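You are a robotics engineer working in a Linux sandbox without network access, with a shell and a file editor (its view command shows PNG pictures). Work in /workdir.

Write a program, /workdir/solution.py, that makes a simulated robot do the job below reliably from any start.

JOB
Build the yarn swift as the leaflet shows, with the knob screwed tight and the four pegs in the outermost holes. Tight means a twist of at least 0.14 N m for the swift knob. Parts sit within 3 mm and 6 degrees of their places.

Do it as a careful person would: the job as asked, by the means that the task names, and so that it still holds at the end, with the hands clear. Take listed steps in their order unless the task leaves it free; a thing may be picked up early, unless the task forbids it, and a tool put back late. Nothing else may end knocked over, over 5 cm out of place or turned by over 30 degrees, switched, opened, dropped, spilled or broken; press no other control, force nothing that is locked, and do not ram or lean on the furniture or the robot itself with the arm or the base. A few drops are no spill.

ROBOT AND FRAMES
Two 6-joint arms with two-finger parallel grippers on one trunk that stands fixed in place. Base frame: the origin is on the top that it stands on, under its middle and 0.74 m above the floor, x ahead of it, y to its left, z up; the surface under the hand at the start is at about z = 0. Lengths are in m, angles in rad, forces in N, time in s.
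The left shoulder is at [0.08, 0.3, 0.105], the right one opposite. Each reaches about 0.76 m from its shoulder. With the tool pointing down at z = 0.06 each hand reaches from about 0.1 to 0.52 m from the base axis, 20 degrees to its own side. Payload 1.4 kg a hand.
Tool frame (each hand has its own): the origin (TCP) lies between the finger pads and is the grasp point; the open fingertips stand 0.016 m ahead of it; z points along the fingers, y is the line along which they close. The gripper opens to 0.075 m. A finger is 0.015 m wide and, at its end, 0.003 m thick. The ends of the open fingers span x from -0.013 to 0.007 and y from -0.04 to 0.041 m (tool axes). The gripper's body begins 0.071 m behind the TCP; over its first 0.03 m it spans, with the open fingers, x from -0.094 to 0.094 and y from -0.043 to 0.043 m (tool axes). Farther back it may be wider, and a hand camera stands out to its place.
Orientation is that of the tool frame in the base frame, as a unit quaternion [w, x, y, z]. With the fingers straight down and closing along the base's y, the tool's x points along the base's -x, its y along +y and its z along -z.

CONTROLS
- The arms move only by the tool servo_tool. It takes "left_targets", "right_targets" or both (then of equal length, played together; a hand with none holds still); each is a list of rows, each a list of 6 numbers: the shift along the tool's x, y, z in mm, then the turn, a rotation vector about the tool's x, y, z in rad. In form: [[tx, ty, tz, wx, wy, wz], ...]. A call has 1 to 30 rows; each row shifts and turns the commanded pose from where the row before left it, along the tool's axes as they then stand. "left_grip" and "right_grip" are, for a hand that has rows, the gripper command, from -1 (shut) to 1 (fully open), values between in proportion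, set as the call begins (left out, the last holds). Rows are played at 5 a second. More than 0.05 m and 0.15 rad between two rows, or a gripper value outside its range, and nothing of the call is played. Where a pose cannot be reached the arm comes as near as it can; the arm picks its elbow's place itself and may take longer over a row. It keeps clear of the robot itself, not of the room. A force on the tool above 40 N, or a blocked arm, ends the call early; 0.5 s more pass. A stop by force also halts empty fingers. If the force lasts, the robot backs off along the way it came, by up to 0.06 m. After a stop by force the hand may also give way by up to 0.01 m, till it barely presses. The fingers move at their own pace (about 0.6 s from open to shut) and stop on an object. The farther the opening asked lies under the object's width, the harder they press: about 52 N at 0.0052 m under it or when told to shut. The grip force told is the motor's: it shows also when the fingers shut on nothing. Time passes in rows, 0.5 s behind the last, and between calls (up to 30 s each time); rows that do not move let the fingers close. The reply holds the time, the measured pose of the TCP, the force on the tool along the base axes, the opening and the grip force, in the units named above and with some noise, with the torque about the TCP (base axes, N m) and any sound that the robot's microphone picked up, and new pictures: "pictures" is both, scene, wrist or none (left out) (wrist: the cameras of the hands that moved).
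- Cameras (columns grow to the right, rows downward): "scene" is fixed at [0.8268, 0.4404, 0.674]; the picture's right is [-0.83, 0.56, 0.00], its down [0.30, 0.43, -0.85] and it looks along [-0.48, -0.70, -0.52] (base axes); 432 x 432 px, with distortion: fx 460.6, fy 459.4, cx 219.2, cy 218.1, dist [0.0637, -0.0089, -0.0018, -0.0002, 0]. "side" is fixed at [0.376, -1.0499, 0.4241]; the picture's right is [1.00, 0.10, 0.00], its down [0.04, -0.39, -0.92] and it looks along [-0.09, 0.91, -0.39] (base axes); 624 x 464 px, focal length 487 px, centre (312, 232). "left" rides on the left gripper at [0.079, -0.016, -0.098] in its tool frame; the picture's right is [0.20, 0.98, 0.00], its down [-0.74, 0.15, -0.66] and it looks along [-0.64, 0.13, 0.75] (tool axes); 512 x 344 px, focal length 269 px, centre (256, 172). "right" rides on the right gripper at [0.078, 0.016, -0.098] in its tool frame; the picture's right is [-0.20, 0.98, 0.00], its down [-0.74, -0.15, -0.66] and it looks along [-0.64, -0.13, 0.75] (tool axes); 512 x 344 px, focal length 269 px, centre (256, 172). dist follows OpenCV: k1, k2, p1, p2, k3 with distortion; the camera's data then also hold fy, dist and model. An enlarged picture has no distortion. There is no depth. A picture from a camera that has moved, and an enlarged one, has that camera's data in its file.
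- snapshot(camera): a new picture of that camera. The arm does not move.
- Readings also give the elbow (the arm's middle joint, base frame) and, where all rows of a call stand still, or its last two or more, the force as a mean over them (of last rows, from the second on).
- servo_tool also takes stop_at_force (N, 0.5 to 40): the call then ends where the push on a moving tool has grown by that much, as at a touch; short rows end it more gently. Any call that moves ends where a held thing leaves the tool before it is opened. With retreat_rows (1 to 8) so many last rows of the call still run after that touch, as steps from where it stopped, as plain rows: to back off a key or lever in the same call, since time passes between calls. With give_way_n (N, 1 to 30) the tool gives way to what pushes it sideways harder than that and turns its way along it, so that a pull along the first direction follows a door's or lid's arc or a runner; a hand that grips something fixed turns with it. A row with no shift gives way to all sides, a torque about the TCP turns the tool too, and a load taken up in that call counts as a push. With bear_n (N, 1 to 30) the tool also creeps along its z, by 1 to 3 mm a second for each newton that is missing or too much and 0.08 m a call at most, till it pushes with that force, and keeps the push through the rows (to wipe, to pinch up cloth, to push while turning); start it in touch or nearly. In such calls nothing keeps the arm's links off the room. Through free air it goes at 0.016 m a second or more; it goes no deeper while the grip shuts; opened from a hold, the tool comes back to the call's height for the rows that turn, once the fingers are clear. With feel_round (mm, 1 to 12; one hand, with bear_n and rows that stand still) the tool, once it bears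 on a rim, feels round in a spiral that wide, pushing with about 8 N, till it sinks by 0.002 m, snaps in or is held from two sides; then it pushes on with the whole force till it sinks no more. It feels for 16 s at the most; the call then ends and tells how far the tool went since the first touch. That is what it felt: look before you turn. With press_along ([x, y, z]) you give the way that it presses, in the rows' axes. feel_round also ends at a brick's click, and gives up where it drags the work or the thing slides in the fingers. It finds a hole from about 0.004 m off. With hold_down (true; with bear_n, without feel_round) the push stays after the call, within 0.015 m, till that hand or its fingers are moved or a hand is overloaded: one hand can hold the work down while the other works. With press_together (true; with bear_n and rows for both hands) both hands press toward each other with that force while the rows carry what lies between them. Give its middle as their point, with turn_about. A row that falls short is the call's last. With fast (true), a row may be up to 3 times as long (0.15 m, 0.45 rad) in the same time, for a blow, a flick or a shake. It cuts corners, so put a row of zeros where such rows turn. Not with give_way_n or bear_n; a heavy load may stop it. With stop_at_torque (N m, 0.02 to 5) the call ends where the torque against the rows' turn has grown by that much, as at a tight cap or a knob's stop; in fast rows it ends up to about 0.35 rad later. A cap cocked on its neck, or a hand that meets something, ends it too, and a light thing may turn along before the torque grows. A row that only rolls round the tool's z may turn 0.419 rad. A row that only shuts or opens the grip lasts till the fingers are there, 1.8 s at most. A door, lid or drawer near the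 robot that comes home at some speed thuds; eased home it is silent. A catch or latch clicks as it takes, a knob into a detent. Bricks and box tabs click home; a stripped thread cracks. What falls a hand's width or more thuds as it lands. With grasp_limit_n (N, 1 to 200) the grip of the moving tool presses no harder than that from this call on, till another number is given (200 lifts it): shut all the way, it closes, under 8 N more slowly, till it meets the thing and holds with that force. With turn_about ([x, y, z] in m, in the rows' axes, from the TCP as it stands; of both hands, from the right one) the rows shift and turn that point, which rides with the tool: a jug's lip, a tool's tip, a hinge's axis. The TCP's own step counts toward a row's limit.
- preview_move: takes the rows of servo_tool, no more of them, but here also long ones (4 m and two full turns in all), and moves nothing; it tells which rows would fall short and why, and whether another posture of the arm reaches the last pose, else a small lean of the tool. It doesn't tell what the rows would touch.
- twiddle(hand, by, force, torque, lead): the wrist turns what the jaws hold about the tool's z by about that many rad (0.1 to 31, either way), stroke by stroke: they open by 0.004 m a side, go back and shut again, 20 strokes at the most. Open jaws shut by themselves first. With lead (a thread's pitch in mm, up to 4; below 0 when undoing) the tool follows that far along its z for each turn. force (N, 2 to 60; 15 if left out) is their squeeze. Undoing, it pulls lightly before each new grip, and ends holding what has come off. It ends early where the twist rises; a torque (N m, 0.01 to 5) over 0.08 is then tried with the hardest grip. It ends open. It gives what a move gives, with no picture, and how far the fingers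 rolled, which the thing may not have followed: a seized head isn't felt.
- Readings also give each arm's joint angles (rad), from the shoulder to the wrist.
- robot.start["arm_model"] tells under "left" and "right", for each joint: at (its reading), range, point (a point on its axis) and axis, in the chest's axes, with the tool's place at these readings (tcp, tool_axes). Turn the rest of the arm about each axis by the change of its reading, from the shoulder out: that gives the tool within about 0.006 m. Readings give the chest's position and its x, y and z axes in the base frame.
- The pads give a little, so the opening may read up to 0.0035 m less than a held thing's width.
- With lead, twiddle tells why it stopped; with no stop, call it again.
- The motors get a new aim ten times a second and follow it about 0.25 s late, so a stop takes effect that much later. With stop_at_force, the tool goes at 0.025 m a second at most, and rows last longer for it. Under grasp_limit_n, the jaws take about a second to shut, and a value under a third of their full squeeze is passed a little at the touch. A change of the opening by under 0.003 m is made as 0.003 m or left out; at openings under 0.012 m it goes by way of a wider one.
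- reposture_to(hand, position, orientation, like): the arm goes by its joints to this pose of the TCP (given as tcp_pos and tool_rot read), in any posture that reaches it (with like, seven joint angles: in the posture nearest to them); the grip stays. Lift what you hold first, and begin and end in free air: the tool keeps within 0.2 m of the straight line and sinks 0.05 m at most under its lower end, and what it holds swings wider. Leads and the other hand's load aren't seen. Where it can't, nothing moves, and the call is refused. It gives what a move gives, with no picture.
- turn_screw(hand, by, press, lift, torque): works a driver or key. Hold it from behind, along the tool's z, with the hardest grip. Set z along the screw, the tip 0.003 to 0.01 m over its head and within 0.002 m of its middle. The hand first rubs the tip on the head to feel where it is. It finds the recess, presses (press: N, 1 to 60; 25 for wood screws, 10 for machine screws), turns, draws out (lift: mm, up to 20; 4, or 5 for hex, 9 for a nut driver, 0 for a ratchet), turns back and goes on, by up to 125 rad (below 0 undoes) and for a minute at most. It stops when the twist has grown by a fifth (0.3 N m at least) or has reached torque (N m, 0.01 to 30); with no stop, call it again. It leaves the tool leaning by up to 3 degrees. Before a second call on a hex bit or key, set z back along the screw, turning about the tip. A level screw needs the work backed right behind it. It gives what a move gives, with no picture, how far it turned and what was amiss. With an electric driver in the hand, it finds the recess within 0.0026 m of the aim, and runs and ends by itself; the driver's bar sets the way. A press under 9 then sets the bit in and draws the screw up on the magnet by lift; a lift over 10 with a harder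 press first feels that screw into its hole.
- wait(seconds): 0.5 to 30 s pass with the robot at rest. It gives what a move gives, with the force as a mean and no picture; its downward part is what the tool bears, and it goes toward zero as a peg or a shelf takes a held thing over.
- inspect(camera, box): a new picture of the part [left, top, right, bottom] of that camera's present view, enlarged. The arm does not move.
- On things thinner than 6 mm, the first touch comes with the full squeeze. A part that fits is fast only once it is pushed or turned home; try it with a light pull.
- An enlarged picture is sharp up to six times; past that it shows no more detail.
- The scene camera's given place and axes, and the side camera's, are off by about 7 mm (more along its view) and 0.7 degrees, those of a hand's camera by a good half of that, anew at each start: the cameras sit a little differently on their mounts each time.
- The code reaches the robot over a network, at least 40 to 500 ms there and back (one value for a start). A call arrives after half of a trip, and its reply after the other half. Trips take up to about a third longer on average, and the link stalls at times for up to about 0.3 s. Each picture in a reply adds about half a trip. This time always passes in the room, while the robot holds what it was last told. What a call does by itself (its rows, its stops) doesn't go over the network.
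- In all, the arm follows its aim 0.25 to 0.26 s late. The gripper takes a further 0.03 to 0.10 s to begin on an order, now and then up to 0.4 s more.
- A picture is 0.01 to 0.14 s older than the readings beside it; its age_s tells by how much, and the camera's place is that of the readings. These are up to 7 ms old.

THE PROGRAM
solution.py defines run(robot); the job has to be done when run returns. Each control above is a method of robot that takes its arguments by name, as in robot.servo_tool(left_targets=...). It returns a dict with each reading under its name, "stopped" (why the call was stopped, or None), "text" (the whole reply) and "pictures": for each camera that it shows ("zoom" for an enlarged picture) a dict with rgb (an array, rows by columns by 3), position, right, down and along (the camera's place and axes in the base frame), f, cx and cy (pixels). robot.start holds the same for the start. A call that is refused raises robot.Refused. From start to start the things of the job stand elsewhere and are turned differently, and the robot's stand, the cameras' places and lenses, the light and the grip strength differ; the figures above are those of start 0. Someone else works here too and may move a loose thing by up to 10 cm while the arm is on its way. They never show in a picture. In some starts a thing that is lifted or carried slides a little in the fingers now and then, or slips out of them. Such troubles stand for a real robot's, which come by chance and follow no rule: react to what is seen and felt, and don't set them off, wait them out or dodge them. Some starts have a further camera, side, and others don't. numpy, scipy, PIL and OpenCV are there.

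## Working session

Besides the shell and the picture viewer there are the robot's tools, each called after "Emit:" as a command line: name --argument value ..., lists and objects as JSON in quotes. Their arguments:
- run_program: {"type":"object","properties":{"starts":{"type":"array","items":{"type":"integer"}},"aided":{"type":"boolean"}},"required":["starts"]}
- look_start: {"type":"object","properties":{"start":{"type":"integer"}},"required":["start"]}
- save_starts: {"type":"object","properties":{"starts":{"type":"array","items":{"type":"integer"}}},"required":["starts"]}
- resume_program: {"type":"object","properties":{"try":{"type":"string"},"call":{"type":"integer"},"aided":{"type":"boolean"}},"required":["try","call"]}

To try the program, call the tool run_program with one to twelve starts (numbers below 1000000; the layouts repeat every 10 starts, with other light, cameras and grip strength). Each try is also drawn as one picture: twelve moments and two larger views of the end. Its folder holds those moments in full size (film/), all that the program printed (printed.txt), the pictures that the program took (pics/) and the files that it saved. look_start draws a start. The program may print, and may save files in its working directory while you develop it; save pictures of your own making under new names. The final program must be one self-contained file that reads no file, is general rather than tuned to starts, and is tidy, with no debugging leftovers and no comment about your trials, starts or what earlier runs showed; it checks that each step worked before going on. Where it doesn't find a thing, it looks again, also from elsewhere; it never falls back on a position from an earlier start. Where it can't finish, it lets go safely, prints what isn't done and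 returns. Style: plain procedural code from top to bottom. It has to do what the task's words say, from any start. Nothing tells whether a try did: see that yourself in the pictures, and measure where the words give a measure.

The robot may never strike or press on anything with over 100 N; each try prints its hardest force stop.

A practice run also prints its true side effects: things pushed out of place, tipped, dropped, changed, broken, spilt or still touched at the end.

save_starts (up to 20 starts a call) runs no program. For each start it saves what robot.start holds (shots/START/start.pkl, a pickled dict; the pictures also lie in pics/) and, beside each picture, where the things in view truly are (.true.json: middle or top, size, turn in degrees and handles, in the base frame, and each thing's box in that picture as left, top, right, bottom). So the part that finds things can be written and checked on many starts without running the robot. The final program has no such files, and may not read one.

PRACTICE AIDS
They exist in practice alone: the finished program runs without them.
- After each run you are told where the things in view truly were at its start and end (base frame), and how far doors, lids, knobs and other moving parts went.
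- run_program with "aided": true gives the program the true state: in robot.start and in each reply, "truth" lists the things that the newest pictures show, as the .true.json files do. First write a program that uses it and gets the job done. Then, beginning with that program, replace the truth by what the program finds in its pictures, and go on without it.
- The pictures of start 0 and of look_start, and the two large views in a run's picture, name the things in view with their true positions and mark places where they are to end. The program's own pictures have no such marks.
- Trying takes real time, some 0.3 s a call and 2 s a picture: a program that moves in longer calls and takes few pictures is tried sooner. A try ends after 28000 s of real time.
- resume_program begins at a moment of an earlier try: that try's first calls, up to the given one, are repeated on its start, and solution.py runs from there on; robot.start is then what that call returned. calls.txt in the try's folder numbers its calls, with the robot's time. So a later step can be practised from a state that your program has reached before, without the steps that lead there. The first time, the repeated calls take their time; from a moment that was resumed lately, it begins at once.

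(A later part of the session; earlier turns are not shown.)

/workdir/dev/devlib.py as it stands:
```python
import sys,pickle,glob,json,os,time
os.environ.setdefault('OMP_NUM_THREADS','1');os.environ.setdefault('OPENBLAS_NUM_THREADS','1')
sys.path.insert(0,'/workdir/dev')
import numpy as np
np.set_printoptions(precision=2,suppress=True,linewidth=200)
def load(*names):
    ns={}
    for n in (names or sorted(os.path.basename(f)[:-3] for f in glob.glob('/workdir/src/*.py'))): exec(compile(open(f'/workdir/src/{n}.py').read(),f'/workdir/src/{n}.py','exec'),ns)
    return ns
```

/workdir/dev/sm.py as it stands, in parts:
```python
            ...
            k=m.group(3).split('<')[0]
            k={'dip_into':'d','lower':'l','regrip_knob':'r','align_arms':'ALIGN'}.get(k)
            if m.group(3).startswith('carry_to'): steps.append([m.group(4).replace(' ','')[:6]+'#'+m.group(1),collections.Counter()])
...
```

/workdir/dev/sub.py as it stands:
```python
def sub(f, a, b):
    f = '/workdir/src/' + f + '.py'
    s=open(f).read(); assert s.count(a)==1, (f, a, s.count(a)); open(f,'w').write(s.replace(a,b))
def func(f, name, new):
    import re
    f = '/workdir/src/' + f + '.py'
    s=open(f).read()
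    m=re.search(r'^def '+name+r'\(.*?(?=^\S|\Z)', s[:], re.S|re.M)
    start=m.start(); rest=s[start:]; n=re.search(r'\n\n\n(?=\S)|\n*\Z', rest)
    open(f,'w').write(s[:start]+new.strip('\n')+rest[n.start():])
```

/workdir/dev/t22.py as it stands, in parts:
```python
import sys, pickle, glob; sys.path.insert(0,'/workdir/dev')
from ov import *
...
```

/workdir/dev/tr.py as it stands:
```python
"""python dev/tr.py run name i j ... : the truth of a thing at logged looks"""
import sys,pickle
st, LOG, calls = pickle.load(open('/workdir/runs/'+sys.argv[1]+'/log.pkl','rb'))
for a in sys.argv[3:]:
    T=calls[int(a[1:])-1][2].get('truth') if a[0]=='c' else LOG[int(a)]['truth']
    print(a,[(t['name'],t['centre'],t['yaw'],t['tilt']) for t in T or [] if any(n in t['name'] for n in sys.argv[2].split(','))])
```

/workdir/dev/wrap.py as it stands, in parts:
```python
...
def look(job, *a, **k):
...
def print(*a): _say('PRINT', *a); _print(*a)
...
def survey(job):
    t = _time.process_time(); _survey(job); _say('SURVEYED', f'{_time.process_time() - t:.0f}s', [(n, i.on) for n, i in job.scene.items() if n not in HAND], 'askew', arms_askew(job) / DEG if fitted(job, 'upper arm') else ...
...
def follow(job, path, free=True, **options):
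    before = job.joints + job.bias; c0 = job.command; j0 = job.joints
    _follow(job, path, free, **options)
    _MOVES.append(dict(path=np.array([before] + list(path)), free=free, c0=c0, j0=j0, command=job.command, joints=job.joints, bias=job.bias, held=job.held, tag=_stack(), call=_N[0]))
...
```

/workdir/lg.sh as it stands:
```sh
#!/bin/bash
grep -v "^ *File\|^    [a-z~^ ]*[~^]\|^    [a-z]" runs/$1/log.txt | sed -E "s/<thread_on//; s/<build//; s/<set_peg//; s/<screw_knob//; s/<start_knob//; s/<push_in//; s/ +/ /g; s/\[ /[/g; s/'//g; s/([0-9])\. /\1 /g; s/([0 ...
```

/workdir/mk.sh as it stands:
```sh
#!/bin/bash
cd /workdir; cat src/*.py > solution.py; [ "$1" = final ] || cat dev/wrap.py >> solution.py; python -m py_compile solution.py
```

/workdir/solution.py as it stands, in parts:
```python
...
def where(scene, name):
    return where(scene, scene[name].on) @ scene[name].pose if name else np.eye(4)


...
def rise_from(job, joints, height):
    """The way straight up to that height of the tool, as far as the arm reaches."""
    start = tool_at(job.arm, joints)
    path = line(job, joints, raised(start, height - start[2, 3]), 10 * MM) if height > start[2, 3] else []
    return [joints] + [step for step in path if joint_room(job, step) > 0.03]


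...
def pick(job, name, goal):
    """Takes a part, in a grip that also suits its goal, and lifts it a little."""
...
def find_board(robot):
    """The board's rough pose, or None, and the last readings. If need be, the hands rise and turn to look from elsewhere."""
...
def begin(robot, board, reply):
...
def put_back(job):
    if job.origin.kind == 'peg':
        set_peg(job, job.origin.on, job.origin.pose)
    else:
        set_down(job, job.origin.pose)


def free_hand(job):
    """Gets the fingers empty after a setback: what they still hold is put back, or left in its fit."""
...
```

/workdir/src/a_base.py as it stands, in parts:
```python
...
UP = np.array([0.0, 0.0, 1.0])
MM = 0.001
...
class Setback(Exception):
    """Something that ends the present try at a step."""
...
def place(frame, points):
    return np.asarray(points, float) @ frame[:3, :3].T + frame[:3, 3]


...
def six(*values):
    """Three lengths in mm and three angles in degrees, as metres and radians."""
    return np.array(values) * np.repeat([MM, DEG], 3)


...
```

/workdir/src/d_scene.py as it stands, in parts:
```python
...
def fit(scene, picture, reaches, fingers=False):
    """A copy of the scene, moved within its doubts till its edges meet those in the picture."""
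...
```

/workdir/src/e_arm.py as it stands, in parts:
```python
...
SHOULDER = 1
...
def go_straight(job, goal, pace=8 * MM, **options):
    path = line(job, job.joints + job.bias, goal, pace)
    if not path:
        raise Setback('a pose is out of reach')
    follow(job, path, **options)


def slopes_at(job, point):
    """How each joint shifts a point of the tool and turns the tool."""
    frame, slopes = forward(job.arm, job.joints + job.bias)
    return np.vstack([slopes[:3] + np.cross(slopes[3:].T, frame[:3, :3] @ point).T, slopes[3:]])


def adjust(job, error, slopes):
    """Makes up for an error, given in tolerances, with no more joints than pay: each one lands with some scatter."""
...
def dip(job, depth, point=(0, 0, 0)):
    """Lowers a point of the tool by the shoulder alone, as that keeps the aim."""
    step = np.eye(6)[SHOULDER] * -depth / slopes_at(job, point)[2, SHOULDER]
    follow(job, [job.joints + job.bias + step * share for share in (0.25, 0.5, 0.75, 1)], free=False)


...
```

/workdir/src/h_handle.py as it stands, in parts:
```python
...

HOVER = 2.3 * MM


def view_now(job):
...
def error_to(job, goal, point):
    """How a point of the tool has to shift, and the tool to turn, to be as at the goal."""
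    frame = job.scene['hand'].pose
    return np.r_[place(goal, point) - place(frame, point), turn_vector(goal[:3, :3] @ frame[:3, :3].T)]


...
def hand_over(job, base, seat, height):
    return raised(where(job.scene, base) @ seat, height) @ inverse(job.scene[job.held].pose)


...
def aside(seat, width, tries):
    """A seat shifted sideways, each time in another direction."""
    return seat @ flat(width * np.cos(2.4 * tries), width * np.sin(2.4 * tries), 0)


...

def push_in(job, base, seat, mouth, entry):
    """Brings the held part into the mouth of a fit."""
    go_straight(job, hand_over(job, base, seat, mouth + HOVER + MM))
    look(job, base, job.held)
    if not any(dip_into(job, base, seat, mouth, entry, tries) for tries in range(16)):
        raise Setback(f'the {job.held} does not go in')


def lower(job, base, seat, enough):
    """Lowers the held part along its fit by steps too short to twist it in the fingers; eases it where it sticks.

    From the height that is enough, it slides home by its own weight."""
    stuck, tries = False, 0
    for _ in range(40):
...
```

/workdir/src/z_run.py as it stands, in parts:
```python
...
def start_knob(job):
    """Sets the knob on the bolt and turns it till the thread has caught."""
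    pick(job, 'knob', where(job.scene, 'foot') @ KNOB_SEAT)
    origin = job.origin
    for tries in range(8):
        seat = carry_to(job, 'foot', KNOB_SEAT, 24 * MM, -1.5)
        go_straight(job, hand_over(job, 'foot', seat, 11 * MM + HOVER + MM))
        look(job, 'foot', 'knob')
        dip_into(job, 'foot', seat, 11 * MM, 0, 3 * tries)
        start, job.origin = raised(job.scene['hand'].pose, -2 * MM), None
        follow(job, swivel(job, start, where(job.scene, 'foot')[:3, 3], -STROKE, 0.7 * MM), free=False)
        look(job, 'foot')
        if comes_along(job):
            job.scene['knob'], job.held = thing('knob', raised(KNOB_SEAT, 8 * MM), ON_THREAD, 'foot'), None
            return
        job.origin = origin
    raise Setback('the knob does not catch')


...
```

```bash
cd /workdir && cat > dev/exp21.py <<'E'

def run(robot):
    job = begin(robot, *find_board(robot))
    survey(job)
    for k in range(24):
        name = ['peg 1', 'peg 2', 'peg 3', 'peg 4', 'knob', 'spacer'][k % 6]
        if name not in job.scene:
            continue
        try:
            pick(job, name, where(job.scene, name))
            follow(job, rise_from(job, job.joints + job.bias, 0.15))
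            look(job, name)
            put_back(job)
        except Setback as setback:
            print(k, name, setback)
            free_hand(job)
            survey(job)
E
cat src/*.py dev/exp21.py dev/wrap.py > solution.py
```

```text
(no output)
```

Emit:
run_program --starts '[1,14]' --aided true

```text
start 1: the program ran to its end; ended at 1214 s after 740 calls; force stops 0; side effects: none; picture: runs/033_start1/film.png
truly, at the start (base frame, m): swift foot middle [0.233, -0.35, 0.038], turned 90.0 degrees; cross foot middle [0.258, -0.59, 0.018], turned -180.0 degrees; nylon spacer middle [0.178, -0.515, 0.014], turned -90.0 degrees; swift arm middle [0.363, -0.335, 0.017], turned 90.0 degrees; swift arm middle [0.426, -0.335, 0.017], turned 90.0 degrees; yarn peg middle [0.388, -0.075, 0.056], turned -90.0 degrees; yarn peg middle [0.333, -0.075, 0.056], turned -90.0 degrees; yarn peg middle [0.278, -0.075, 0.056], turned -90.0 degrees; yarn peg middle [0.223, -0.075, 0.056], turned -90.0 degrees; swift knob middle [0.208, -0.175, 0.02], turned -90.0 degrees; swift parts board middle [0.288, -0.35, 0.013], turned 90.0 degrees
truly, at the end (base frame, m): swift foot middle [0.233, -0.35, 0.038], turned 90.0 degrees; cross foot middle [0.258, -0.59, 0.018], turned 180.0 degrees; nylon spacer middle [0.18, -0.514, 0.014], turned -96.0 degrees; swift arm middle [0.363, -0.335, 0.017], turned 90.0 degrees; swift arm middle [0.426, -0.335, 0.017], turned 90.0 degrees; yarn peg middle [0.388, -0.076, 0.056], turned -91.0 degrees; yarn peg middle [0.334, -0.076, 0.056], turned -88.0 degrees; yarn peg middle [0.278, -0.076, 0.056], turned -90.0 degrees; yarn peg middle [0.223, -0.075, 0.056], turned -90.0 degrees; swift knob middle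 [0.207, -0.177, 0.02], turned 165.0 degrees; swift parts board middle [0.288, -0.35, 0.013], turned 90.0 degrees; red napkin middle [0.155, -0.774, 0.022], its own corners [[0.244, -0.859, 0.019], [0.245, -0.694, 0.004], [0.076, -0.693, 0.031], [0.08, -0.859, 0.039]], 42% lying open; napkin tray middle [0.073, -0.775, 0.02], turned 90.0 degrees; blue napkin middle [-0.01, -0.777, 0.021], its own corners [[0.064, -0.859, 0.004], [0.067, -0.695, 0.042], [-0.095, -0.691, 0.029], [-0.075, -0.859, 0.004]], 40% lying open; yarn swift leaflet middle [-0.14, -0.317, 0.133], turned 96.0 degrees

start 14: the program ran to its end; ended at 1458 s after 877 calls; force stops 0; side effects: none; picture: runs/033_start14/film.png
truly, at the start (base frame, m): swift foot middle [0.233, -0.3, 0.038], turned 90.0 degrees; cross foot middle [0.258, -0.54, 0.018], turned -180.0 degrees; nylon spacer middle [0.178, -0.465, 0.014], turned -90.0 degrees; swift arm middle [0.363, -0.285, 0.017], turned 90.0 degrees; swift arm middle [0.426, -0.285, 0.017], turned 90.0 degrees; yarn peg middle [0.388, -0.025, 0.056], turned -90.0 degrees; yarn peg middle [0.333, -0.025, 0.056], turned -90.0 degrees; yarn peg middle [0.278, -0.025, 0.056], turned -90.0 degrees; yarn peg middle [0.223, -0.025, 0.056], turned -90.0 degrees; swift knob middle [0.208, -0.125, 0.02], turned -90.0 degrees; swift parts board middle [0.288, -0.3, 0.013], turned 90.0 degrees; crate sign middle [0.179, 0.09, -0.203], turned 90.0 degrees; cross wall middle [0.211, -0.07, -0.217], turned 90.0 degrees
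truly, at the end (base frame, m): swift foot middle [0.233, -0.3, 0.038], turned 90.0 degrees; cross foot middle [0.258, -0.54, 0.018], turned 180.0 degrees; nylon spacer middle [0.182, -0.464, 0.014], turned -89.0 degrees; swift arm middle [0.363, -0.285, 0.017], turned 90.0 degrees; swift arm middle [0.426, -0.285, 0.017], turned 90.0 degrees; yarn peg middle [0.387, -0.025, 0.056], turned -89.0 degrees; yarn peg middle [0.333, -0.026, 0.056], turned -90.0 degrees; yarn peg middle [0.278, -0.025, 0.056], turned -89.0 degrees; yarn peg middle [0.222, -0.025, 0.056], turned -92.0 degrees; swift knob middle [0.209, -0.127, 0.02], turned -93.0 degrees; swift parts board middle [0.288, -0.3, 0.013], turned 90.0 degrees; red napkin middle [0.155, -0.724, 0.022], its own corners [[0.244, -0.809, 0.019], [0.245, -0.644, 0.004], [0.076, -0.643, 0.031], [0.08, -0.809, 0.039]], 42% lying open; napkin tray middle [0.073, -0.725, 0.02], turned 90.0 degrees; mast knob middle [0.168, -0.43, -0.244], turned -90.0 degrees; blue napkin middle [-0.01, -0.727, 0.021], its own corners [[0.064, -0.809, 0.004], [0.067, -0.645, 0.042], [-0.095, -0.641, 0.029], [-0.075, -0.809, 0.004]], 40% lying open; square mast middle [0.173, -0.631, -0.236], turned -50.0 degrees
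6 peg 1 the peg 1 does not go in
```

```bash
cd /workdir; ./lg.sh 033_start14 130 | grep -v weigh | grep -B75 "does not go in" | head -48
```

```text
#72 c208 pick [None] w15.0 F[6 4 1] g[1.4 0.0 2.4 -0.0 0.4 -0.0] 
#73 c210 pick [peg 1] w15.0 F[0 -0 -2] g[1.5 -0.0 2.2 -0.1 0.3 -0 ] 
#74 c212 [peg 1] w15.0 F[-6 -4 -4] 
#75 c214 carry_to<put_back [peg 1] w15.0 F[5 4 2] [-1.8 -2.8 27.3 0.0 0.4 -0.4] 
#76 c216 push_in<put_back [peg 1] w15.0 F[6 4 1] [-1.2 1.0 15.3 0.2 0.5 -0.0] 
#77 c218 dip_into<<genexpr> [peg 1] w15.0 F[-1 -1 -2] [3.7 -1.9 21 -0.2 -0.2 -0.5] try0 
#78 c220 dip_into<<genexpr> [peg 1] w15.0 F[4 2 -1] [1.5 -1.3 19.4 -0.4 0.5 -0.7] try0 {peg 1: (34, 0.5)}
#79 c222 dip_into<<genexpr> [peg 1] w15.0 F[6 3 2] [1.5 -1.0 19.5 -0.4 0.5 -0.7] try0 {peg 1: (34, 0.4)}
#80 c224 dip_into<<genexpr> [peg 1] w15.0 F[3 2 0] [-1.2 1.4 15.8 -0.1 1.3 -0.3] try0 
#81 c226 dip_into<<genexpr> [peg 1] w15.0 F[-1 -0 -2] [0.6 -0.7 18.9 -0.6 0.8 -0.2] try0 {peg 1: (34, 0.4)}
#82 c228 dip_into<<genexpr> [peg 1] w15.0 F[-4 -2 -0] [1.4 -1.5 17.5 -0.6 0.8 -0.2] try0 {peg 1: (34, 0.3)}
#83 c230 dip_into<<genexpr> [peg 1] w15.0 F[-5 -4 -2] [1.1 -1.2 14.7 -0.4 1.2 -0.2] try0 {peg 1: (25, 0.6)}
#84 c232 dip_into<<genexpr> [peg 1] w15.0 F[6 4 1] [1.9 -1.0 17.0 -0.6 0.9 -0.1] try1 {peg 1: (30, 0.5)}
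#85 c234 dip_into<<genexpr> [peg 1] w15.0 F[5 3 0] [-1.1 2.2 16.1 -0.3 1.5 0.3] try1 
#86 c236 dip_into<<genexpr> [peg 1] w15.0 F[-0 -0 -2] [-0.7 1.3 18.6 -0.5 1.3 0.9] try1 {peg 1: (34, 0.4)}
#87 c238 dip_into<<genexpr> [peg 1] w15.0 F[1 1 -2] [0.9 -0.7 19.7 -0.9 0.8 1.0] try1 {peg 1: (34, 0.4)}
#88 c240 dip_into<<genexpr> [peg 1] w15.0 F[-3 -3 0] [1.9 -2.1 15.5 -0.8 1.1 1.0] try1 
#89 c242 dip_into<<genexpr> [peg 1] w15.0 F[-1 -0 2] [2.9 -3.1 15.4 -1.0 0.9 1.0] try1 
#90 c244 dip_into<<genexpr> [peg 1] w15.0 F[0 1 -1] [-2.2 0.8 16.3 -0.5 1.6 -0.1] try2 
#91 c246 dip_into<<genexpr> [peg 1] w15.0 F[-0 -0 -2] [1.2 0.8 19.1 -0.4 1.0 0.6] try2 {peg 1: (34, 0.4)}
#92 c248 dip_into<<genexpr> [peg 1] w15.0 F[-1 -1 -3] [0.1 -1.5 19.7 -1 1.3 0.6] try2 {peg 1: (34, 0.4)}
#93 c250 dip_into<<genexpr> [peg 1] w15.0 F[-6 -4 -2] [1.4 -3.1 15.4 -0.8 1.4 0.6] try2 
#94 c252 dip_into<<genexpr> [peg 1] w15.0 F[-2 -2 1] [1.6 -3.3 15.3 -0.8 1.4 0.6] try2 
#95 c254 dip_into<<genexpr> [peg 1] w15.0 F[6 3 2] [0.2 0.9 18.2 -0.6 1.1 -0.0] try3 {peg 1: (34, 0.4)}
#96 c256 dip_into<<genexpr> [peg 1] w15.0 F[-2 -2 1] [-0.2 2.9 15.1 -0.0 1.4 -0.3] try3 
#97 c258 dip_into<<genexpr> [peg 1] w15.0 F[-2 -2 1] [-0.1 2.9 15.2 -0.0 1.4 -0.4] try3 
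#98 c260 dip_into<<genexpr> [peg 1] w15.0 F[4 3 -0] [-0.1 -0.4 17.3 -1.0 1.2 -0.5 ] try4 {peg 1: (34, 0.4)}
#99 c262 dip_into<<genexpr> [peg 1] w15.0 F[-2 -1 0] [0.2 -1.0 17.2 -1.0 1.2 -0.4] try4 {peg 1: (34, 0.4)}
#100 c264 dip_into<<genexpr> [peg 1] w15.0 F[0 -0 2] [0.1 -1.0 17.0 -1.0 1.2 -0.4] try4 {peg 1: (34, 0.5)}
#101 c266 dip_into<<genexpr> [peg 1] w15.0 F[0 1 -1] [1.3 -0.9 17.3 -1.1 0.9 0.4 ] try5 {peg 1: (34, 0.5)}
#102 c268 dip_into<<genexpr> [peg 1] w15.0 F[-3 -3 1] [2.1 -0.8 16.1 -0.9 0.8 0.4] try5 {peg 1: (31, 0.5)}
#103 c270 dip_into<<genexpr> [peg 1] w15.0 F[-2 -1 1] [2.3 -1.1 16.0 -0.9 0.8 0.4] try5 
#104 c272 dip_into<<genexpr> [peg 1] w15.0 F[3 4 1] [0.3 1.7 19.2 -0.8 0.9 0.4] try6 {peg 1: (34, 0.4)}
#105 c274 dip_into<<genexpr> [peg 1] w15.0 F[-2 -1 1] [0.0 2.6 17.9 -0.5 1.1 0.4] try6 {peg 1: (34, 0.4)}
#106 c276 dip_into<<genexpr> [peg 1] w15.0 F[-4 -3 -0] [-0.9 3.7 15.1 -0.0 1.6 0.4] try6 
#107 c278 dip_into<<genexpr> [peg 1] w15.0 F[-6 -4 -2] [-0.6 -1.1 18.2 -0.7 1.7 0.7] try7 {peg 1: (34, 0.4)}
#108 c280 dip_into<<genexpr> [peg 1] w15.0 F[-1 -1 1] [-1.2 -0.9 15.9 -0.5 2.1 0.6] try7 
#109 c282 dip_into<<genexpr> [peg 1] w15.0 F[-3 -2 0] [-1.3 -0.8 14.8 -0.4 2.0 0.7 ] try7 
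#110 c284 dip_into<<genexpr> [peg 1] w15.0 F[2 1 -1] [1.3 0.6 16.4 -0.1 1.3 -0.2] try8 {peg 1: (30, 0.4)}
#111 c286 dip_into<<genexpr> [peg 1] w15.0 F[-2 -1 1] [2.1 1.2 14.6 0.2 1.3 -0.1] try8 
#112 c288 dip_into<<genexpr> [peg 1] w15.0 F[-3 -3 1] [1.9 1.2 14.5 0.2 1.4 -0.1] try8 
#113 c290 dip_into<<genexpr> [peg 1] w15.0 F[5 4 2] [-1.8 1.4 16.4 -0.4 1.7 -0.3] try9 
#114 c292 dip_into<<genexpr> [peg 1] w15.0 F[-2 -1 0] [-1.8 1.5 15.8 -0.3 1.9 -0.3] try9 
#115 c294 dip_into<<genexpr> [peg 1] w15.0 F[-1 -1 0] [-1.9 1.6 15.6 -0.3 2.0 -0.3] try9 
#116 c296 dip_into<<genexpr> [peg 1] w15.0 F[3 2 1] [-0.4 -1.2 16.1 -0.9 1.6 -0.4] try10 {peg 1: (34, 0.5)}
#117 c298 dip_into<<genexpr> [peg 1] w15.0 F[-1 -1 -2] [3.0 -2.1 18.4 -1.0 0.6 -0.2] try10 {peg 1: (34, 0.5)}
#118 c300 dip_into<<genexpr> [peg 1] w15.0 F[1 -0 -2] [1.1 -0.7 18.6 -0.8 1.1 -0.3 ] try10 {peg 1: (34, 0.4)}
#119 c302 dip_into<<genexpr> [peg 1] w15.0 F[1 1 -1] [0.0 -3.1 19.1 -1.5 1.4 0.9] try10 
```

```bash
cd /workdir && python dev/tr.py 033_start14 "yarn peg" 72 76 80 83 89 97 109 112 | sed -E "s/\('yarn peg', \[0\.[0-9]+, -0\.0[0-9]+, 0\.056\], [^)]*\),? ?//g"; python dev/ov.py runs/033_start14 /tmp/o2.png 3 160,0,340,150 72 76 80 83 109 112
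```

```text
72 []
76 [('yarn peg', [0.388, -0.026, 0.073], -90.0, 1), ]
80 [('yarn peg', [0.387, -0.026, 0.073], -90.0, 1), ]
83 [('yarn peg', [0.39, -0.024, 0.071], -90.0, 0), ]
89 [('yarn peg', [0.391, -0.022, 0.072], -89.0, 1), ]
97 [('yarn peg', [0.386, -0.025, 0.072], -90.0, 1), ]
109 [('yarn peg', [0.389, -0.026, 0.072], -89.0, 1), ]
112 [('yarn peg', [0.388, -0.023, 0.071], -90.0, 1), ]
```

View /tmp/o2.png

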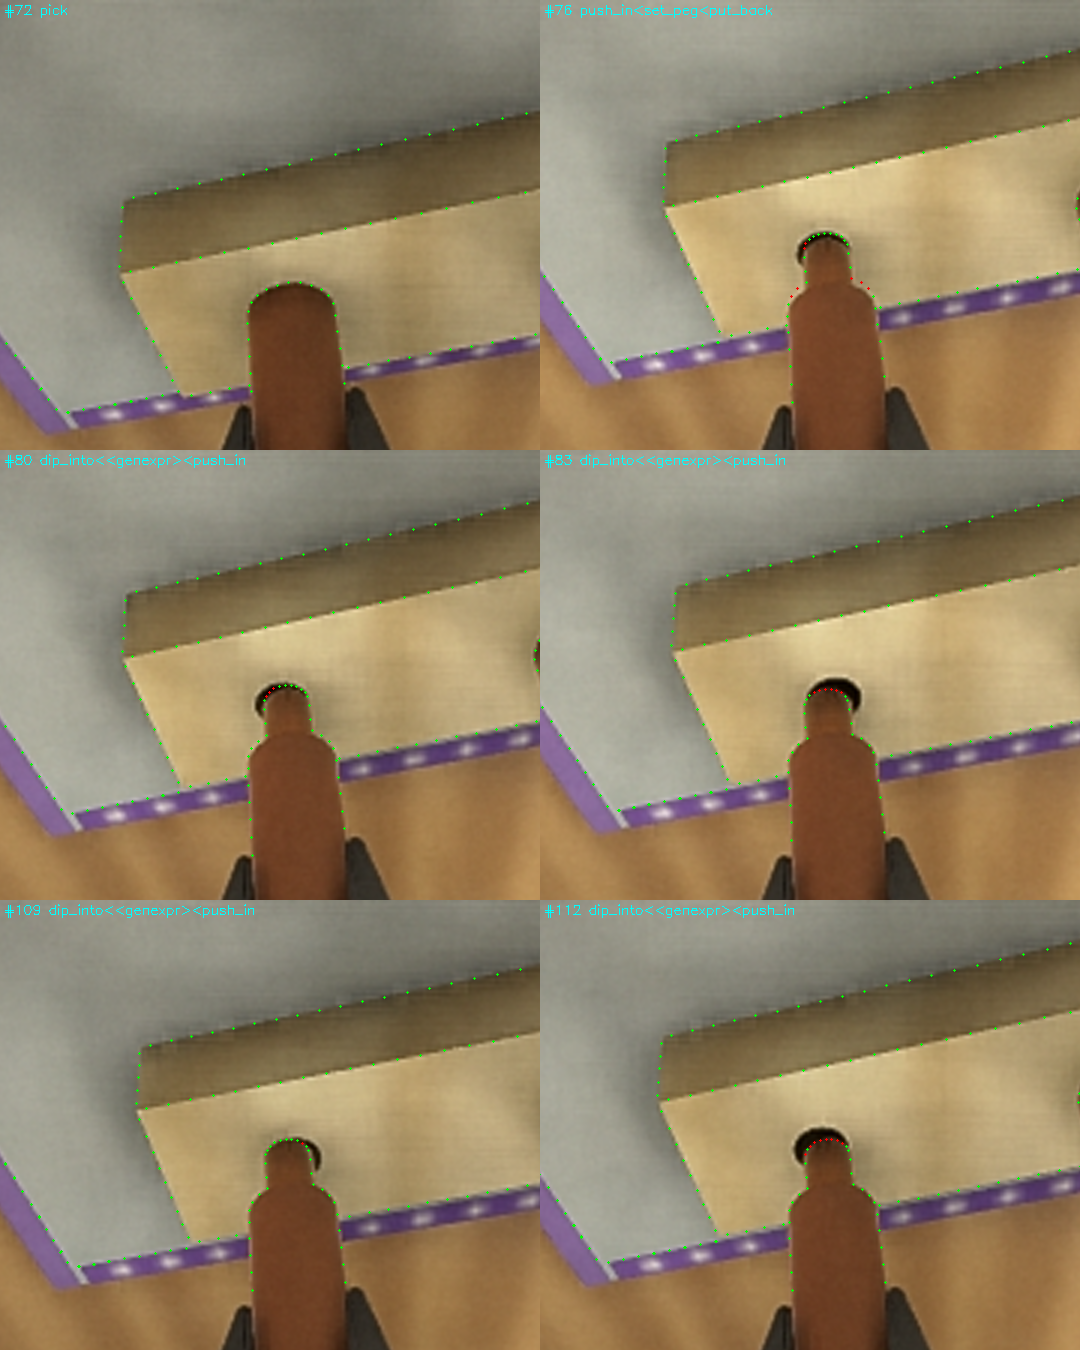

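```bash
cd /workdir && python - <<'E'
import sys; sys.path.insert(0,'/workdir/dev')
from sub import *
func('h_handle', 'dip_into', '''
def aim_at(job, base, seat, mouth, entry):
    """Brings the held part to hover over the mouth of a fit, which is so high above the seat and so high on the part."""
    room = 1.7 if job.scene[job.held].kind == 'peg' else 1
    for step in range(16):
        point = place(job.scene[job.held].pose, UP * entry)
        slopes, weights = slopes_at(job, point), np.eye(6)
        weights[:2, 2] = -slopes[:2, SHOULDER] / slopes[2, SHOULDER]
        weights /= six(0.55 * room, 0.55 * room, 2, 1.3 * room, 1.3 * room, 1.2 * room)[:, None]
        miss = weights @ error_to(job, hand_over(job, base, seat, mouth), point) + [0, 0, HOVER * weights[2, 2], 0, 0, 0]
        if max(np.linalg.norm(miss[:2]), *np.abs(miss[2:])) < max(1, step / 7):
            return
        adjust(job, miss, weights @ slopes)
        look(job, base, job.held)
    raise Setback(f'the {job.held} cannot be aimed')


def dip_into(job, base, seat, mouth, entry):
    """Dips the held part at the mouth of a fit; returns how deep it has gone and how far to the side it is."""
    def reached():
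        error = error_to(job, hand_over(job, base, seat, mouth), place(job.scene[job.held].pose, UP * entry))
        return error[2], np.linalg.norm(error[:2])

    aim_at(job, base, seat, mouth, entry)
    for _ in range(2):
        dip(job, 3.5 * MM - min(reached()[0], 0), place(job.scene[job.held].pose, UP * entry))
        look(job, base, job.held)
        depth, off = reached()
        if depth > ENTERED or off > 2 * MM:
            break
    return depth, off
''')
func('h_handle', 'push_in', '''
def push_in(job, base, seat, mouth, entry):
    """Brings the held part into the mouth of a fit. Where well aimed dips fail, the aim spirals outward."""
    go_straight(job, hand_over(job, base, seat, mouth + HOVER + MM))
    look(job, base, job.held)
    tries = 0
    for _ in range(20):
        depth, off = dip_into(job, base, aside(seat, 0.5 * MM * np.sqrt(max(tries - 1, 0)), tries), mouth, entry)
        if depth > ENTERED and off < 3.5 * MM:
            return
        tries += off < 1.2 * MM
    raise Setback(f'the {job.held} does not go in')
''')
sub('h_handle', "HOVER = 2.3 * MM\n", "HOVER = 2.3 * MM\nENTERED = 1.8 * MM\n")
sub('z_run', "dip_into(job, 'foot', seat, 11 * MM, 0, 3 * tries)", "dip_into(job, 'foot', aside(seat, 0.5 * MM * np.sqrt(tries), tries), 11 * MM, 0)")
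s=open('/workdir/dev/sm.py').read().replace("{'dip_into':'d',","{'aim_at':'a','dip_into':'d',"); open('/workdir/dev/sm.py','w').write(s)
E
./mk.sh; cp -r src /tmp/src_034
```

```text
(no output)
```

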